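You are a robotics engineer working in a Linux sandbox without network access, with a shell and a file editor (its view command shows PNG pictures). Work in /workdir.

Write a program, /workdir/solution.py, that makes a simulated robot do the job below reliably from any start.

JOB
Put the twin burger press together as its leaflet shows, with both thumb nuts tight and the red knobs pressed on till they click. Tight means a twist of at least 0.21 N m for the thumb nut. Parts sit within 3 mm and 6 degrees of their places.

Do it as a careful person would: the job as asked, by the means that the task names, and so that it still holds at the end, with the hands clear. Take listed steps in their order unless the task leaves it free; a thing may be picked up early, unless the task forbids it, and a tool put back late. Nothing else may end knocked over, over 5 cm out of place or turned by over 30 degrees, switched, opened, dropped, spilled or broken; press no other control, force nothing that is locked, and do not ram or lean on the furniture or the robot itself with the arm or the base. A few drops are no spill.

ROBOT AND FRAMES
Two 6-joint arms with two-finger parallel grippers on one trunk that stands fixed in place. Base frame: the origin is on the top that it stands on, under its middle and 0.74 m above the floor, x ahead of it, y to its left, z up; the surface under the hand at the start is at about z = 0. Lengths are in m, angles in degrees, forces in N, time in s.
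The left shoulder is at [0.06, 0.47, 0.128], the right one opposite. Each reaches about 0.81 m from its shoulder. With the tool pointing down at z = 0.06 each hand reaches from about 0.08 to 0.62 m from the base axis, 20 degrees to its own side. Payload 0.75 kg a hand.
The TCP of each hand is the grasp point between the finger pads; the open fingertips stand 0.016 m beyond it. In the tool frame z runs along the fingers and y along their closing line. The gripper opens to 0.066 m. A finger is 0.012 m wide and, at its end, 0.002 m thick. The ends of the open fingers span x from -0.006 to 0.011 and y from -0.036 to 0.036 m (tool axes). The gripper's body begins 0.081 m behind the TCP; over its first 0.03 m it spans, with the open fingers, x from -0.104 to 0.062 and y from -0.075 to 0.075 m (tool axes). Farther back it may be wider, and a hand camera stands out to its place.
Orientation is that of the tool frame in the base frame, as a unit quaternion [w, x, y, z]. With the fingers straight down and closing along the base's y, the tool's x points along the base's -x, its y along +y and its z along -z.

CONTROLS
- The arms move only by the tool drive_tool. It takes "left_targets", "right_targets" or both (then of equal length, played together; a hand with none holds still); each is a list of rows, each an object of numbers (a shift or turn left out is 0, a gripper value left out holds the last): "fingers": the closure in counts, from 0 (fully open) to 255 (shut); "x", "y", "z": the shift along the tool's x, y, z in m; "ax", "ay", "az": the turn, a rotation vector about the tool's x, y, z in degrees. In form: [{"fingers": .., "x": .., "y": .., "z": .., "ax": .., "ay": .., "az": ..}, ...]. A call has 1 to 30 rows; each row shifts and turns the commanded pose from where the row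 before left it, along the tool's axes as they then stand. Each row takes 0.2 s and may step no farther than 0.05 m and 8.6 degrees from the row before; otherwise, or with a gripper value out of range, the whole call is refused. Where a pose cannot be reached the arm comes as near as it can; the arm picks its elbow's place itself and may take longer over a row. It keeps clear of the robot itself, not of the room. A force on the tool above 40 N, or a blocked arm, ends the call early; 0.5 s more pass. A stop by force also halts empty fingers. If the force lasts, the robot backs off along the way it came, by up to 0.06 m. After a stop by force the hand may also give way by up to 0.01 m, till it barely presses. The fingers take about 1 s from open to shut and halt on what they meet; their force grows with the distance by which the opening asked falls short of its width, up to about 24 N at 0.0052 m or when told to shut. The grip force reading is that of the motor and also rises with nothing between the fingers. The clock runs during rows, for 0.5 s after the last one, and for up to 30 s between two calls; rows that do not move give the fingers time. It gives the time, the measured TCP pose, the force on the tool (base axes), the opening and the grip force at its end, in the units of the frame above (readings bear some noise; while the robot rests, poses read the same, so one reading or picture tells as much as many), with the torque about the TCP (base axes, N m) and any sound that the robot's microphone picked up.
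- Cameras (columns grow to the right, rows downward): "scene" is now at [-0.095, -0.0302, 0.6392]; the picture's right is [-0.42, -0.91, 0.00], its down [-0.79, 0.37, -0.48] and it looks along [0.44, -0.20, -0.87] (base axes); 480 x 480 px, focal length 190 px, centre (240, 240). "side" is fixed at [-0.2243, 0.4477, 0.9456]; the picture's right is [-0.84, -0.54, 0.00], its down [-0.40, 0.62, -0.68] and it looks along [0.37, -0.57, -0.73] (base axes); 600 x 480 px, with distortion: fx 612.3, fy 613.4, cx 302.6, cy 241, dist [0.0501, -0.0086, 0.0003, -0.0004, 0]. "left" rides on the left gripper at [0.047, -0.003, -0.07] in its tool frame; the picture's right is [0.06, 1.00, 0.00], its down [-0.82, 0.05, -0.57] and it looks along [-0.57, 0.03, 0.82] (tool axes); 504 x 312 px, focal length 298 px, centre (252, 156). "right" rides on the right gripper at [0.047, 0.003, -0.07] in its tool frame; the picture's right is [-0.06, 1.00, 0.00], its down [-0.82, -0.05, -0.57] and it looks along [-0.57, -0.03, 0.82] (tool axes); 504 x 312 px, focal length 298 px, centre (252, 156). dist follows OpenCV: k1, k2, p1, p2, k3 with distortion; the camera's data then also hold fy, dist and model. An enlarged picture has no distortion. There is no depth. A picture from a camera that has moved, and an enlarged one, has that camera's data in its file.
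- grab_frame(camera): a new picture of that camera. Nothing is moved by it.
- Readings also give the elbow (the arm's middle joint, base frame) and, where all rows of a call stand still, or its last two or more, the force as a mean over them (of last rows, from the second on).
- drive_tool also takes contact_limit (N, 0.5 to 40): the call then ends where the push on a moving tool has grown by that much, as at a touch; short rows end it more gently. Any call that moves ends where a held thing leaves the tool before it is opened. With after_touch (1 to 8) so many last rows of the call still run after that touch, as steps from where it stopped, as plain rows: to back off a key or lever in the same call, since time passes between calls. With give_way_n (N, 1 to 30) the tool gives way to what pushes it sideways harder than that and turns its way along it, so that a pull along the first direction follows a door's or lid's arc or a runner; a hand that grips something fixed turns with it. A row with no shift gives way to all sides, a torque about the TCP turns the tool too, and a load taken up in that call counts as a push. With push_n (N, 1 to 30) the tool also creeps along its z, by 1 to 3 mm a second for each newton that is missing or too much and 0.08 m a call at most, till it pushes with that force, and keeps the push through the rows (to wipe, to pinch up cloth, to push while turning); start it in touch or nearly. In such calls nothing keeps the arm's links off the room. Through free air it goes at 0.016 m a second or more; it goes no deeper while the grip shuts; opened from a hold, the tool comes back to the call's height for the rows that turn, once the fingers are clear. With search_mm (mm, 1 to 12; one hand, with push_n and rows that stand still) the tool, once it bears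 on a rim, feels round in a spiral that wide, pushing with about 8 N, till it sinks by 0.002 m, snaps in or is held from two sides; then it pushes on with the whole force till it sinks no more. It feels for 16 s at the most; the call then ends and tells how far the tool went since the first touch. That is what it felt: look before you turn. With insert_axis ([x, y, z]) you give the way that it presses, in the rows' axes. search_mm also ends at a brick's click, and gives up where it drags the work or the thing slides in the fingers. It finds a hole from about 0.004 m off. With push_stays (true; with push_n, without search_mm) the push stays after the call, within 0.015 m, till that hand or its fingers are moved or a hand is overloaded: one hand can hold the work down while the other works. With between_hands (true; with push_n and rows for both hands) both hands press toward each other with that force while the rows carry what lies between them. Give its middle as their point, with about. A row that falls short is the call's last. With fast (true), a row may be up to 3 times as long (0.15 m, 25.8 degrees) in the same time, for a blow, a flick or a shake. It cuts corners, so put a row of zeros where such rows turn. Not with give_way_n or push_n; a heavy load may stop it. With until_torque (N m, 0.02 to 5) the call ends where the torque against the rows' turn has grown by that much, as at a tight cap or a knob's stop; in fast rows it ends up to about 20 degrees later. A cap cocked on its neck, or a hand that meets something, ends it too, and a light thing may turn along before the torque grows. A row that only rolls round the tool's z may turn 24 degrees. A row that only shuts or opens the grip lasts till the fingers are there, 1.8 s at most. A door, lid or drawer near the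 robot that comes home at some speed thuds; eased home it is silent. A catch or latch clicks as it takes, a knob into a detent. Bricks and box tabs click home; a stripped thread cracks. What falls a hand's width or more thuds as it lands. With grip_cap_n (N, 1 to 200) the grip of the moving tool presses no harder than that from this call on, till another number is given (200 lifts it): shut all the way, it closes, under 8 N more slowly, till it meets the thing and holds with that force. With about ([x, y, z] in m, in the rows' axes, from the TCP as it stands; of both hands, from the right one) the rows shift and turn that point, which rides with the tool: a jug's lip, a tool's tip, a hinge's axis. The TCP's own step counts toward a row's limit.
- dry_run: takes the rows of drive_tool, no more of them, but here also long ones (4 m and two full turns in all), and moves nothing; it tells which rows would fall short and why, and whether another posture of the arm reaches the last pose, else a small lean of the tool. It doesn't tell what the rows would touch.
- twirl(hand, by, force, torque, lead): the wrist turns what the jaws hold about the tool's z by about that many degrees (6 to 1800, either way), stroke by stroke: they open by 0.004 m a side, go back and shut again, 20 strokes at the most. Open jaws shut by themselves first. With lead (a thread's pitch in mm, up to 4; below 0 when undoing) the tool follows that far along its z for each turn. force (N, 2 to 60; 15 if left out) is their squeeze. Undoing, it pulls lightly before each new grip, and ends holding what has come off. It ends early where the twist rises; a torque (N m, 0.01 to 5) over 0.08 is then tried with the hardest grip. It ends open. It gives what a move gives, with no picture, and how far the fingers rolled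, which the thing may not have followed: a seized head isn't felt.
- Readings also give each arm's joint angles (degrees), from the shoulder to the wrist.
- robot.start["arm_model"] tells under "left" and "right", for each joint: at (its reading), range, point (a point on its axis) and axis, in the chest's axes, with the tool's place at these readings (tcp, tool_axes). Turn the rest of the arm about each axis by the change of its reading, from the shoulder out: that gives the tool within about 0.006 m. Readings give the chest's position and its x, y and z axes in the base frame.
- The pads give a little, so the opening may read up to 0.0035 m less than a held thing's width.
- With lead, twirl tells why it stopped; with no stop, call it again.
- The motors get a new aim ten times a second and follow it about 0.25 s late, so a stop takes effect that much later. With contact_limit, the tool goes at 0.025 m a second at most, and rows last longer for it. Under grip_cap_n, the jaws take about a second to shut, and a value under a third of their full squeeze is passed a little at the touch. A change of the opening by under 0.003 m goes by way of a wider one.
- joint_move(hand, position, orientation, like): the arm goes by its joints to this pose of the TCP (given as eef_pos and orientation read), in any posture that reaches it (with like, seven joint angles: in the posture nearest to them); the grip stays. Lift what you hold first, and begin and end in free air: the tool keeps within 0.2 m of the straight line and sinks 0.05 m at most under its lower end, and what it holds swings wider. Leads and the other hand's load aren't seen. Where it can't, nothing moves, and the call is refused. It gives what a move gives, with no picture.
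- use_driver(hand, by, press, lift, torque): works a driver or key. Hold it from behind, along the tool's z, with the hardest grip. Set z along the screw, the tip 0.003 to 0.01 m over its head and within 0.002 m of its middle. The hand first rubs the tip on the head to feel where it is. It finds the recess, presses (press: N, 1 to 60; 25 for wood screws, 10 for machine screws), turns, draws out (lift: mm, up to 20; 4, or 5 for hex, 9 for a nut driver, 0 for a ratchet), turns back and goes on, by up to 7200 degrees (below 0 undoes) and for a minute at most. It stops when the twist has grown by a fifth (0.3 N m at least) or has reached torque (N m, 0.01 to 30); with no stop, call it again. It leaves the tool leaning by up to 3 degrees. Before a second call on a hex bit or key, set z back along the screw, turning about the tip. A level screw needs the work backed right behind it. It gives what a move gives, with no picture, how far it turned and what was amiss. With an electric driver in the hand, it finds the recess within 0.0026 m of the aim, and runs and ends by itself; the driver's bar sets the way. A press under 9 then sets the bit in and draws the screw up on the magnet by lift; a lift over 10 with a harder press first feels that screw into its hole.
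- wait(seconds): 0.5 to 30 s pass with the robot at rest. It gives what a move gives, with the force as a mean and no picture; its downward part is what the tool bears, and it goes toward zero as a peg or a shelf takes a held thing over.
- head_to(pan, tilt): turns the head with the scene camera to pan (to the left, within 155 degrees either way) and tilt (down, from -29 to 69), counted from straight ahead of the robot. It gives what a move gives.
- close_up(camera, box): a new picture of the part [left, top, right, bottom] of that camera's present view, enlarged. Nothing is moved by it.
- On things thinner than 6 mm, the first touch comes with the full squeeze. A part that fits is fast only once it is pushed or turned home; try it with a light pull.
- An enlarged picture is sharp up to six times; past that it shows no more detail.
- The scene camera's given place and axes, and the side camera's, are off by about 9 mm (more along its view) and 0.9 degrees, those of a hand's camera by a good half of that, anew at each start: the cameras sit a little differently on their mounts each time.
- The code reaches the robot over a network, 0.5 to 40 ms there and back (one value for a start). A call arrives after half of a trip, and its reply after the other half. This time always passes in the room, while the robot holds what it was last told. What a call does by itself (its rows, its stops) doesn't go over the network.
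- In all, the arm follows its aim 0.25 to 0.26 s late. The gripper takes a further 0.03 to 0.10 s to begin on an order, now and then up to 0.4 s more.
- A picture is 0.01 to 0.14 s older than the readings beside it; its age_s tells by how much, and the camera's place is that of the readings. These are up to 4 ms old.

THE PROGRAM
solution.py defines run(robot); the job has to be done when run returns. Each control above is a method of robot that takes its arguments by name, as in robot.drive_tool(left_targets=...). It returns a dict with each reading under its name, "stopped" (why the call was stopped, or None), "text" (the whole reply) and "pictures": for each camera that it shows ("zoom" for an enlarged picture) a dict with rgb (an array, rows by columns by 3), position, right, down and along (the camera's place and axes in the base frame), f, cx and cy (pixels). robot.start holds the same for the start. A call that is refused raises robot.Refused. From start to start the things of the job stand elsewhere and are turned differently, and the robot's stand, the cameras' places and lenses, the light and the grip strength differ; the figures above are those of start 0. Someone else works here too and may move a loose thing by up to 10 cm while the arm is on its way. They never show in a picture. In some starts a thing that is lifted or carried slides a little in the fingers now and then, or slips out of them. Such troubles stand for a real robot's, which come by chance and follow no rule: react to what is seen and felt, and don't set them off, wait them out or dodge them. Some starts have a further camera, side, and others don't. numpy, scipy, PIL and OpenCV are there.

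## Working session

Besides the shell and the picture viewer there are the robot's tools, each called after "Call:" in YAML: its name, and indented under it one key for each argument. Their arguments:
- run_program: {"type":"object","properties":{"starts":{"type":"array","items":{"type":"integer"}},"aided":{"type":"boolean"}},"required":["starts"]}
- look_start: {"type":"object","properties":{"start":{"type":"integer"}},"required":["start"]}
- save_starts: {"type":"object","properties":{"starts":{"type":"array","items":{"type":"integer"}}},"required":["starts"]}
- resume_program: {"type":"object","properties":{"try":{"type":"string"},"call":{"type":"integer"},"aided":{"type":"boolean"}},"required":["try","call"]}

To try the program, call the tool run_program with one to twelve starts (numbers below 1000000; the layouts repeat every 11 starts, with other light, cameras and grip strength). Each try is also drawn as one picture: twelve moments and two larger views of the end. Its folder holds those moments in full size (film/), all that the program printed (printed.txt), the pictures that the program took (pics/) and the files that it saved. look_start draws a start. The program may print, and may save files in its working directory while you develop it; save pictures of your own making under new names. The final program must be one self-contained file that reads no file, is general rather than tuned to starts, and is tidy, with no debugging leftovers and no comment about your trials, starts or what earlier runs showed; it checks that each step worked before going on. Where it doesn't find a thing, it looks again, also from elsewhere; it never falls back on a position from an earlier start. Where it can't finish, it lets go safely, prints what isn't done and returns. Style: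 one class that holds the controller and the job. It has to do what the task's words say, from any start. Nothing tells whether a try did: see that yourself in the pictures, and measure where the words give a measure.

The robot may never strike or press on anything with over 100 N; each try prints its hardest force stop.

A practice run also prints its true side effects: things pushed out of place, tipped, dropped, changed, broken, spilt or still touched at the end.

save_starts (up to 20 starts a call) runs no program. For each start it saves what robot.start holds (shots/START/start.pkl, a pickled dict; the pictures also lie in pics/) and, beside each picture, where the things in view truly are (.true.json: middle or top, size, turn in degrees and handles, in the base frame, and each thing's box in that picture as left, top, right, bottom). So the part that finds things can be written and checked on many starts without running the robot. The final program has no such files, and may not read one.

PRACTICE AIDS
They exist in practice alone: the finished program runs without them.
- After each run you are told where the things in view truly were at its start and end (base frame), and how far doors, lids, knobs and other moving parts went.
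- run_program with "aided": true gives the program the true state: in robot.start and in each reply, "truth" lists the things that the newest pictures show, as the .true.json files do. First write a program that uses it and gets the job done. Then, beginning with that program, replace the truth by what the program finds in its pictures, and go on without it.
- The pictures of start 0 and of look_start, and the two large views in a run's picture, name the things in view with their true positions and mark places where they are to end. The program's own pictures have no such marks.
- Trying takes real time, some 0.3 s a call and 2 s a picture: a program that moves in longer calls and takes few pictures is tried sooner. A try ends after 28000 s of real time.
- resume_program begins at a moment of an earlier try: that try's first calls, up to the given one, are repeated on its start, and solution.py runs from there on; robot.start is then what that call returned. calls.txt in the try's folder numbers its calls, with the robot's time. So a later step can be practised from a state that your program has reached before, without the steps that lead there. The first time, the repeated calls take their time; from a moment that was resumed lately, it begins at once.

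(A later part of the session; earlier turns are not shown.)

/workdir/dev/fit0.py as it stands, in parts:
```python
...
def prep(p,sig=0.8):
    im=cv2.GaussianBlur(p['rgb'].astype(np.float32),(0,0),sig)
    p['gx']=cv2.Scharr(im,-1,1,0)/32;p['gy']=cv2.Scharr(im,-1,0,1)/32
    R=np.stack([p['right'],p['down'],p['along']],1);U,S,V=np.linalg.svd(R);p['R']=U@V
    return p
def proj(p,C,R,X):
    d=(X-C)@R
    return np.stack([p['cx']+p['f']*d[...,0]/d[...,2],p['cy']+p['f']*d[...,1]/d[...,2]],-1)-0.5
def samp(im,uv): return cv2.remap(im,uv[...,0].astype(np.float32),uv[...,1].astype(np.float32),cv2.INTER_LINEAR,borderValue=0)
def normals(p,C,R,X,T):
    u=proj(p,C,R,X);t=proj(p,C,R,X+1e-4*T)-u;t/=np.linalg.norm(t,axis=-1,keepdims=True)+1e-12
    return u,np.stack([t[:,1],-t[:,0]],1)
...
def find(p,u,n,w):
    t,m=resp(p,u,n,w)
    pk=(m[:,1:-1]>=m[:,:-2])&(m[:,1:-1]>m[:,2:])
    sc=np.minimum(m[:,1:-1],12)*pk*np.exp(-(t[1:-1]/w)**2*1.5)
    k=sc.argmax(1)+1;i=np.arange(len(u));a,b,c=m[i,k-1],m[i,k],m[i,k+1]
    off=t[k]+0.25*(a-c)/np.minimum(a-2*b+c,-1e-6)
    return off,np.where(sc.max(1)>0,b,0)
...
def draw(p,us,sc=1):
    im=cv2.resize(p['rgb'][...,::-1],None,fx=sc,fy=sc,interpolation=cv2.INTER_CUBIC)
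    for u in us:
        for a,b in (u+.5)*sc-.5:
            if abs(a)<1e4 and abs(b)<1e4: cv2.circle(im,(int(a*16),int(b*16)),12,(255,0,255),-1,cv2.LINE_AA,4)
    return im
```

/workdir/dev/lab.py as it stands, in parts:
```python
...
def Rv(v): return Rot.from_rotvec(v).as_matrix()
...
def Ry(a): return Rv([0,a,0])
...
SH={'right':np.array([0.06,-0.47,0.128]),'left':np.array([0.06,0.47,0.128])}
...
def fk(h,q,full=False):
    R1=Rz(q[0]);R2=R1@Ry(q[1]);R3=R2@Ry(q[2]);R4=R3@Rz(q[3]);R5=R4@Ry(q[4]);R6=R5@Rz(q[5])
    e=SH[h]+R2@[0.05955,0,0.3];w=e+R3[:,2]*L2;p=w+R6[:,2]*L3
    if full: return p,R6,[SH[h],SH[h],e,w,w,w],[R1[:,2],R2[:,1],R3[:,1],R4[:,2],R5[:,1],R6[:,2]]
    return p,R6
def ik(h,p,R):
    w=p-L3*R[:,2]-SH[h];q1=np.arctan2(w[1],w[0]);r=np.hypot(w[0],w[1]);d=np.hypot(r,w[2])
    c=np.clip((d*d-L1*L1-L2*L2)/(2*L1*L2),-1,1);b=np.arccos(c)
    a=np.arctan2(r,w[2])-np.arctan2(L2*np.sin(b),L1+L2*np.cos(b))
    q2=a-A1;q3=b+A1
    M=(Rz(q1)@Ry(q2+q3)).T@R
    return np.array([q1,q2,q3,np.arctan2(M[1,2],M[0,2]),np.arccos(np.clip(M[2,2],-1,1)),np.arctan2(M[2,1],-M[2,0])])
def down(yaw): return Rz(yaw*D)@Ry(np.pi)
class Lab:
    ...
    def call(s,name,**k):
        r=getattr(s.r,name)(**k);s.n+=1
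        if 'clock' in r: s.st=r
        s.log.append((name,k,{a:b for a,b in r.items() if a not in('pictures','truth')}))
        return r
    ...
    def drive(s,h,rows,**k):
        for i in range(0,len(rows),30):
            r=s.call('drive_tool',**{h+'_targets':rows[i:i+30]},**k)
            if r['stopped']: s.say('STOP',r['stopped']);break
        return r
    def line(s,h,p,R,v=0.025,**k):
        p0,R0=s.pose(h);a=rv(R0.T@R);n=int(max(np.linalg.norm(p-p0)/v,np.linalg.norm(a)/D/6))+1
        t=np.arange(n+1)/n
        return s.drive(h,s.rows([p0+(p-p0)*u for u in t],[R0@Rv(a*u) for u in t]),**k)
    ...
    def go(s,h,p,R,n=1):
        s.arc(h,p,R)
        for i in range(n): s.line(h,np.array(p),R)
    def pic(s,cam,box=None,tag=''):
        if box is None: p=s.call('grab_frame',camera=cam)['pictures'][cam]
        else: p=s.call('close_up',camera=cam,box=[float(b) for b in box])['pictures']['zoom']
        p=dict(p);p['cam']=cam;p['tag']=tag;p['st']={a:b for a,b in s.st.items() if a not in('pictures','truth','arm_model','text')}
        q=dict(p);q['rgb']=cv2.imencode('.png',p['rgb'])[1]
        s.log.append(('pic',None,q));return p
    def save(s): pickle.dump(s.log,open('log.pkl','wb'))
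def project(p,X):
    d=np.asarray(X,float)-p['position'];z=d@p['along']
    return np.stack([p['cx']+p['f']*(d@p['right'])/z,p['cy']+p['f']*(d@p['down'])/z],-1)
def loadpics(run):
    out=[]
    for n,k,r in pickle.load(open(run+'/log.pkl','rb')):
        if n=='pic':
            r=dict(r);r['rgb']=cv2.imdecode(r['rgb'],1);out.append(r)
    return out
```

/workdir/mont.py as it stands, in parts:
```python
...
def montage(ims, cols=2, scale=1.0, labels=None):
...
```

```bash
cd /workdir/dev; cat > t.py <<'EOF'
from lab import *
np.set_printoptions(suppress=True,linewidth=150)
for s in (0,2,5):
    rec=pickle.load(open(f'/workdir/runs/006_start{s}/rec.pkl','rb'))
    E=np.array([(c-m)/D for c,m,*_ in rec])
    for o in(0,36):
        lo=E[o+17:o+21].mean(0);hi=E[o+28:o+31].mean(0)
        print(s,o,'half',((hi-lo)/2).round(2),'mid',((hi+lo)/2).round(2),'dither',E[o+31:o+34].mean(0).round(2))
    print(' creep',[(np.array(fk('right',rec[k+1][1])[0]-fk('right',rec[k][1])[0])*1e3).round(1) for k in (33,34,69,70)])
rec=pickle.load(open(f'/workdir/runs/006_start2/rec.pkl','rb'))
for a,b in zip(rec[8:31],rec[9:31]): print(((b[0]-a[0])/D).round(1),((b[2]-a[2])/D).round(1),((fk('right',b[1])[0]-fk('right',a[1])[0])*1e3).round(1))
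EOF
python3 t.py
```

```text
0 0 half [ 0.02  0.83 -0.46  0.28  0.14  0.04] mid [-0.18 -0.49 -0.05  0.51 -0.08 -0.32] dither [-0.29 -0.42  0.03  0.51 -0.03 -0.51]
0 36 half [ 0.15  0.85 -0.3   0.23  0.17  0.24] mid [-0.13 -1.51  0.43  0.66 -0.33 -0.12] dither [-0.16 -1.44  0.23  0.65  0.03 -0.03]
 creep [array([-0.6, -0.6, -0.6]), array([-0.3, -0.2, -0.2]), array([-0.3, -0.3, -0.5]), array([-0. , -0.6, -0.2])]
2 0 half [ 0.14  0.71 -0.36  0.16  0.15  0.19] mid [-0.25 -0.31 -0.17  0.67  0.04 -0.35] dither [-0.33 -0.46  0.07  0.59 -0.12 -0.53]
2 36 half [ 0.14  0.87 -0.13  0.15  0.09  0.15] mid [-0.17 -1.27  0.45  0.8  -0.41 -0.08] dither [-0.19 -1.34  0.11  0.72 -0.06 -0.11]
 creep [array([-0. , -0.2,  0.1]), array([-0. , -0.1,  0.2]), array([-0.2, -0.1,  0.3]), array([ 0.2, -0.2,  0.3])]
5 0 half [ 0.14  0.89 -0.43  0.14  0.16  0.22] mid [-0.3  -0.41 -0.09  0.67 -0.09 -0.38] dither [-0.38 -0.33 -0.07  0.67 -0.07 -0.59]
5 36 half [ 0.15  0.77 -0.29  0.16  0.2   0.18] mid [-0.25 -1.25  0.24  0.85 -0.31 -0.25] dither [-0.27 -1.24  0.37  0.79 -0.18 -0.18]
 creep [array([0.1, 0.4, 0.4]), array([-0.1,  0.8,  0.6]), array([-0.2, -0.2, -0.5]), array([-0. , -0.2, -0.3])]
[-0.2 -0.2  0.2 -0.3 -0.3 -0.3] [ 0.   0.   0.  -0.2  0.   0. ] [ 0.5 -0.3  0.2]
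[-0.2 -0.2  0.2 -0.3 -0.3 -0.3] [ 0.   0.  -0.1 -0.2  0.  -0.5] [ 0.7 -0.5  0.2]
[-0.2 -0.2  0.2 -0.3 -0.3 -0.3] [-0.2  0.   0.1 -0.6 -0.6 -0.2] [ 3.8 -0.6 -0.2]
[-0.2 -0.2  0.2 -0.3 -0.3 -0.3] [-0.1  0.   0.   0.  -0.1  0. ] [ 0.4 -0.4 -0.1]
[-0.2 -0.2  0.2 -0.3 -0.3 -0.3] [-0.1  0.   0.  -0.6 -0.4 -0.5] [ 2.8 -1.2 -0.2]
[-0.2 -0.2  0.2 -0.3 -0.3 -0.3] [-0.5 -0.1  0.1  0.   0.  -0.5] [ 1.6 -2.  -0.1]
[-0.2 -0.2  0.2 -0.3 -0.3 -0.3] [-0.1  0.   0.2 -0.5 -0.7  0. ] [ 2.1 -0.9 -1.4]
[-0.2 -0.2  0.2 -0.3 -0.3 -0.3] [-0.4  0.   0.2  0.   0.  -0.4] [ 1.1 -2.4 -0.6]
[-0.2 -0.2  0.2 -0.3 -0.3 -0.3] [-0.1 -0.3  0.4 -0.3 -0.4 -0.5] [ 1.4 -1.6  0. ]
[-0.2 -0.2  0.2 -0.3 -0.3 -0.3] [-0.2 -0.3  0.4 -0.4 -0.7 -0.1] [ 0.8 -1.6 -0.7]
[-0.2 -0.2  0.2 -0.3 -0.3 -0.3] [-0.1  0.   0.1 -0.5  0.  -0.4] [ 1.3 -1.8  0.1]
[-0.2 -0.2  0.2 -0.3 -0.3 -0.3] [ 0.  -0.3  0.2 -0.4 -0.4  0. ] [ 1.5 -1.3  0.5]
[ 0.2  0.2 -0.2  0.3  0.3  0.3] [-0.1 -0.1  0.1  0.3  0.  -0.2] [-0.4  0.1  0. ]
[ 0.2  0.2 -0.2  0.3  0.3  0.3] [0.  0.  0.  0.1 0.4 0.5] [-1.8 -0.3 -0.1]
[ 0.2  0.2 -0.2  0.3  0.3  0.3] [0.3 0.  0.  0.3 0.  0.2] [-1.5  1.9 -0.1]
[ 0.2  0.2 -0.2  0.3  0.3  0.3] [ 0.3  0.  -0.1  0.2  0.4  0.2] [-2.2  1.1  0.3]
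[ 0.2  0.2 -0.2  0.3  0.3  0.3] [ 0.1  0.  -0.3  0.6  0.5  0.3] [-1.6  1.7  1.6]
[ 0.2  0.2 -0.2  0.3  0.3  0.3] [0.3 0.  0.  0.  0.  0.3] [-1.3  1.2  0.2]
[ 0.2  0.2 -0.2  0.3  0.3  0.3] [ 0.1  0.1 -0.4  0.5  0.6  0.5] [-1.6  1.7  1.3]
[ 0.2  0.2 -0.2  0.3  0.3  0.3] [ 0.1  0.3 -0.2  0.4  0.4  0.1] [-1.6  1.3 -0.1]
[ 0.2  0.2 -0.2  0.3  0.3  0.3] [ 0.3  0.  -0.1  0.   0.   0.2] [-1.2  1.4 -0.1]
[ 0.2  0.2 -0.2  0.3  0.3  0.3] [ 0.   0.2 -0.3  0.6  0.4  0.3] [-1.3  1.2  0.5]
```

```bash
cd /workdir/dev; cat > t.py <<'EOF'
from fit0 import *
np.set_printoptions(suppress=True,linewidth=150)
MR=np.array([[-0.05926486,-0.81691539,-0.57370456],[0.99824162,-0.04783197,-0.03501101],[0.00115961,-0.57477069,0.8183137]]);Mt=np.array([0.04663761,0.0027186,-0.06983779])
z=np.r_[np.array([-0.86,-0.09,0.11,1.45,0.82,-0.46])*D,np.array([-1.7,1.3,-8.6])/1e3,np.array([-0.25,-0.31,-0.04])*D]
P=[prep(p) for p in loadpics('/workdir/runs/005_start0')]
def true(p):
    R=p['R']@MR.T;t=p['position']-R@Mt;q=ik('right',t,R);t,R=fk('right',q+z[:6]);return t+R@(Mt+z[6:9]),R@Rv(z[9:12])@MR
def back(p,u,h=0):
    C,R=true(p);d=R@[(u[0]-p['cx'])/p['f'],(u[1]-p['cy'])/p['f'],1];return (C+d*(h-C[2])/d[2]).round(4)
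def ortho(p,h,x0,x1,y0,y1,res,cam=None):
    C,R=cam or true(p);xs=np.arange(x1,x0,-res);ys=np.arange(y1,y0,-res);X=np.stack([*np.meshgrid(xs,ys,indexing='ij'),np.full((len(xs),len(ys)),h)],-1)
    return samp(p['rgb'],proj(p,C,R,X))[...,::-1].copy()
if __name__=='__main__':
    ims=[]
    for i in (51,54,55):
        im=ortho(P[i],0,.25,.85,-.75,-.2,.001)
        for y in(-.6,-.65): cv2.line(im,(int((-.2-y)*1000),0),(int((-.2-y)*1000),600),(255,0,255))
        for x in(.5,): cv2.line(im,(0,int((.85-x)*1000)),(600,int((.85-x)*1000)),(255,0,255))
        ims.append(im)
    cv2.imwrite('/workdir/tmp/a.png',montage(ims,3))
    p=P[77];cv2.imwrite('/workdir/tmp/b.png',montage([P[i]['rgb'][...,::-1] for i in(72,76,77,80)],2,1.5))
    for i in range(72,84,2): print(P[i]['st']['right_grip_width'])
EOF
python3 t.py
```

```text
0.066
0.0499
0.035
0.0189
0.0059
0.0
```

View /workdir/tmp/a.png

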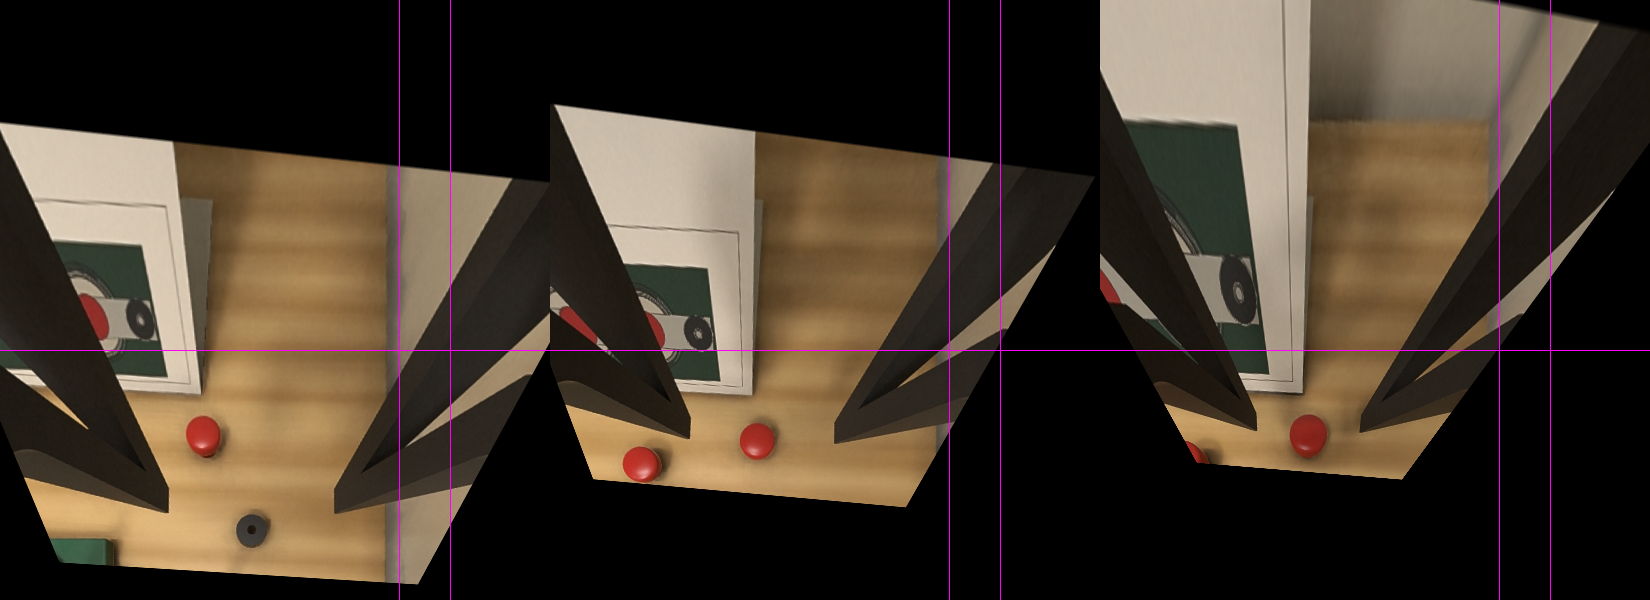

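View /workdir/tmp/b.png

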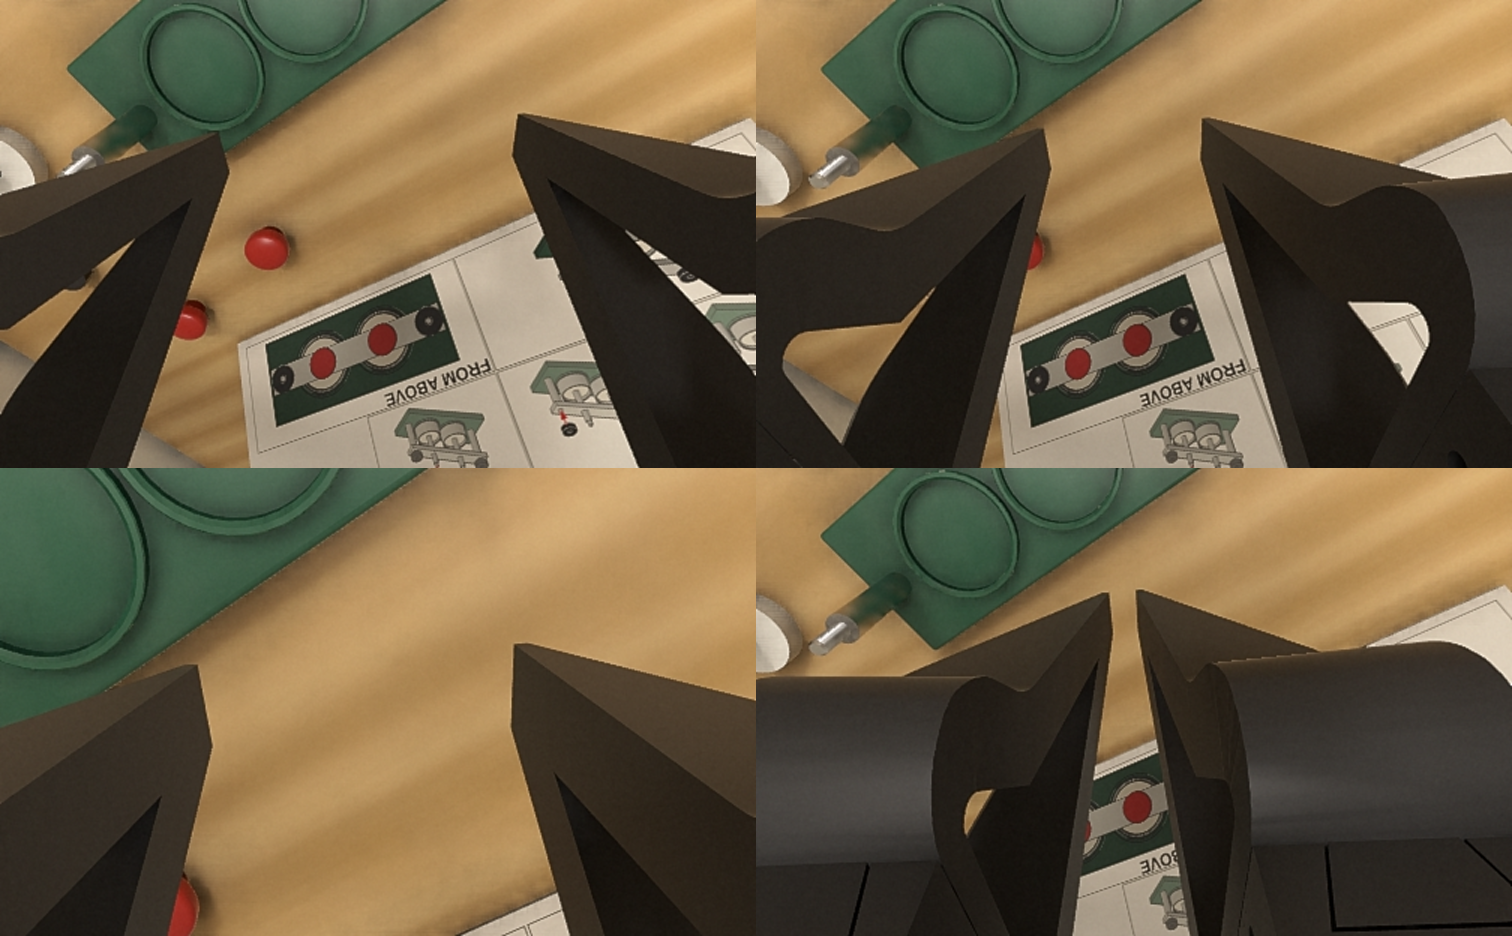

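```bash
cd /workdir/dev; cp t.py cal4.py; cat > t.py <<'EOF'
from cal4 import *
C=Mt+z[6:9];R=Rv(z[9:12])@MR
def tri(obs):
    def F(x): return np.concatenate([proj(P[i],C,R,np.array([x[0],s*(x[1]+P[i]['st']['right_grip_width']/2),x[2]]))+.5-np.array(u)/1.5 for i,s,u in obs])
    r=least_squares(F,[0,0,.01],x_scale=.01);return r.x,r.fun.round(1)
A=tri([(72,-1,(219,133)),(72,1,(519,114)),(76,-1,(1043-756,129)),(76,1,(1203-756,118)),(77,-1,(197,664-468)),(77,1,(514,644-468)),(80,-1,(1109-756,593-468)),(80,1,(1137-756,590-468))]);print(A)
B=tri([(72,-1,(229,173)),(72,1,(513,156)),(76,-1,(1050-756,169)),(76,1,(1201-756,160)),(77,-1,(212,746-468)),(77,1,(511,728-468))]);print(B)
K=tri([(76,1,(1400-756,186)),(80,1,(1215-756,663-468)),(80,-1,(985-756,677-468)),(76,-1,(815-756,218))]);print(K)
V=np.array([A[0],B[0],[-.02,0,-.04],[.02,.002,.015],[.02,.03,-.03]]);V[3]=A[0]+[0,.0015,0]
def lines(V,w):
    X=[];T=[]
    for s in(-1,1):
        W=V.copy();W[:,1]=s*(W[:,1]+w/2)
        for a,b,n,t0,t1 in[(0,1,8,.15,.85),(1,2,25,.03,.7),(3,4,25,.05,.6)]:
            X.append(W[a]+np.linspace(t0,t1,n)[:,None]*(W[b]-W[a]));T.append(np.tile((W[b]-W[a])/np.linalg.norm(W[b]-W[a]),(n,1)))
    return np.concatenate(X),np.concatenate(T)
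def back3(p,u,zz,s):
    d=R@[(u[0]/1.5-p['cx'])/p['f'],(u[1]/1.5-p['cy'])/p['f'],1];X=C+d*(zz-C[2])/d[2];X[1]=abs(X[1])-p['st']['right_grip_width']/2;return X
def back4(p,u,yy):
    d=R@[(u[0]/1.5-p['cx'])/p['f'],(u[1]/1.5-p['cy'])/p['f'],1];X=C+d*(yy-C[1])/d[1];X[1]=abs(X[1])-p['st']['right_grip_width']/2;return X
V[2]=back4(P[72],(645,467),.033+B[0][1]);V[4]=back3(P[72],(755,156),-.02,1);print(V)
free_=[(0,0),(0,1),(0,2),(1,0),(1,1),(1,2),(2,0),(2,1),(3,0),(3,1),(4,0),(4,1)]
for w in(8,6,4,3,2,2):
    Ms=[]
    for p in P[72:80]:
        X,T=lines(V,p['st']['right_grip_width']);u,n=normals(p,C,R,X,T);off,m=find(p,u,n,w);Ms.append((p,m>4,u+off[:,None]*n,n))
    def F(x):
        W=V.copy()
        for (a,b),v in zip(free_,x): W[a,b]+=v
        return np.concatenate([((proj(p,C,R,lines(W,p['st']['right_grip_width'])[0])-u)*n).sum(1)[ok] for p,ok,u,n in Ms]+[x/.0005])
    r=least_squares(F,np.zeros(12),x_scale=.001,loss='cauchy',f_scale=.5)
    for (a,b),v in zip(free_,r.x): V[a,b]+=v
print((V*1e3).round(2),np.median(abs(r.fun)))
cv2.imwrite('/workdir/tmp/a.png',montage([draw(p,[proj(p,C,R,lines(V,p['st']['right_grip_width'])[0])]) for p in (P[72],P[77],P[80])],3))
EOF
python3 t.py
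```

```text
(array([ 0.00855527, -0.00021791,  0.0145378 ]), array([-0.3, -0.8,  0.8,  0.3,  1.1, -0.8,  0.5,  0.4,  1.6, -0.4,  2.4,  0.8,  1.5, -0.7, -0.4,  0.3]))
(array([-0.0001484 , -0.00078699,  0.01213799]), array([-0.6, -0.5,  1.7,  0.4,  1.5, -0.3,  0.3,  0.3,  1.7, -0.6,  1.2,  0.5]))
(array([ 0.02580611,  0.00675059, -0.04665829]), array([-3.3,  0.5,  0.1,  0.8, -1.8, -0.5, -1.7, -0.5]))
[[ 0.00855527 -0.00021791  0.0145378 ]
 [-0.0001484  -0.00078699  0.01213799]
 [-0.00931699 -0.00078699 -0.05166928]
 [ 0.00855527  0.00128209  0.0145378 ]
 [ 0.01386835  0.0234215  -0.02      ]]
[[  8.58  -0.52  13.6 ]
 [ -0.99  -0.54  13.71]
 [-24.33   5.85 -51.67]
 [  8.4    1.86  14.54]
 [ 15.38  16.85 -20.  ]] 0.24993397327195624
```

View /workdir/tmp/a.png

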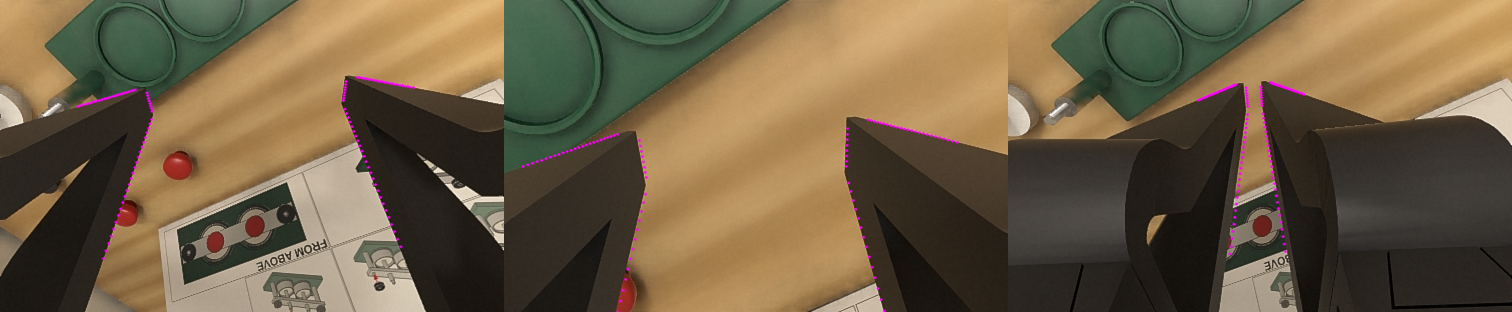

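```bash
cd /workdir; cat > solution.py <<'EOF'
import sys; sys.path.insert(0,'/workdir/dev')
from lab import *
def run(robot):
    s=Lab(robot);h='right'
    T={}
    for t in robot.start['truth']: T.setdefault(t['name'],[]).append(t)
    s.log.append(('truth',None,robot.start['truth']))
    def safe(h,p,R):
        q=ik(h,p,R);sg=1 if h=='right' else -1
        return np.linalg.norm(fk(h,q)[0]-p)<1e-4 and q[2]>25*D and abs(q[5])<165*D and (h=='left' or (np.sin(max(q[0],0))*(.32*np.sin(-q[1])+.02)+.045*abs(np.cos(q[0]))<.115 and p[1]>-.48)) and p[0]<.42 and np.hypot(*(p-SH[h])[:2])>.2 and np.hypot(*p[:2])>.16
    def shot(h,p,R,tag,zoom):
        if not safe(h,p,R): return False
        s.go(h,p,R,0);s.drive(h,[{}]*2)
        f=s.pic(h,tag=tag)
        for X,w in zoom:
            u=project(f,X);u=np.clip(u,[w,w*.62],[504-w,312-w*.62])
            s.pic(h,[u[0]-w,u[1]-w*.62,u[0]+w,u[1]+w*.62],tag=tag)
        return True
    def look(h,c,yaw,z,lean,back,tag,zoom):
        R=down(yaw)@Ry(-lean*D);return shot(h,c-R[:,2]*z+R[:,0]*back,R,tag,zoom)
    try:
        s.go('left',[.34,.47,.25],down(0),0);s.go('right',[.34,-.44,.27],down(0),0)
        s.call('head_to',pan=-30,tilt=54)
        f=s.pic('scene',tag='survey')
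        for x in(.12,.42):
            for y in(.06,-.2,-.47):
                u=project(f,[x,y,0]);w=f['f']*.29;s.pic('scene',[u[0]-w,u[1]-w,u[0]+w,u[1]+w],'survey')
        s.go('right',[.33,-.35,.22],down(90),0);s.go('left',[.25,.1,.22],down(-90),0)
        for a in('right','left'):
            for g in(128,0):
                s.drive(a,[{'fingers':g}]);s.pic(a,[112,30,392,203],'fingers')
        b=np.array(T['press base'][0]['centre'])*[1,1,0]
        for p,yaw,lean in[([.25,.1,.2],-90,0),([.15,.05,.15],-60,0),([.35,.02,.15],-120,0),([.25,-.03,.18],-90,-15),([.22,.2,.2],-80,10)]:
            R=down(yaw)@Ry(-lean*D);shot('left',np.array(p),R,'base',[(b+[0,0,.04],110)])
        s.go('left',[.34,.47,.25],down(0),0)
        for yaw,z,lean,back in [(0,.2,0,.05),(-60,.16,0,.04),(0,.2,20,.03),(0,.2,-20,.03),(60,.15,0,.04),(120,.2,0,.05),(180,.2,0,.05),(90,.3,0,.08),(90,.2,-20,.03)]:
            look(h,b,yaw,z,lean,back,'base',[(b+[0,0,.04],140)])
        for p in([.25,.03,.14],[.38,-.05,.14],[.13,-.12,.14],[.4,-.42,.14],[.28,-.45,.14]):
            p=np.array(p);yaw=np.degrees(np.arctan2(*(b-p)[1::-1]));a=np.degrees(ik(h,p,down(0))[0]);yaw=a+np.clip((yaw-a+180)%360-180,-160,160)
            shot(h,p,down(yaw),'base',[(b+[0,0,.04],120)])
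        for k in('mould ring','mould disc','press plunger','thumb nut','push knob','press bridge'):
            for t in T[k]:
                c=np.array(t['centre']);a=np.degrees(ik(h,c+[0,0,.1],down(0))[0])
                for lean,back,yaw in((0,.03,a),(0,.05,a+90),(0,.07,a+160)):
                    if look(h,c*[1,1,0],yaw,.135,lean,back,k,[(c,110 if k=='press bridge' else 70)]): break
    finally: s.save()
EOF
```

```text
(no output)
```

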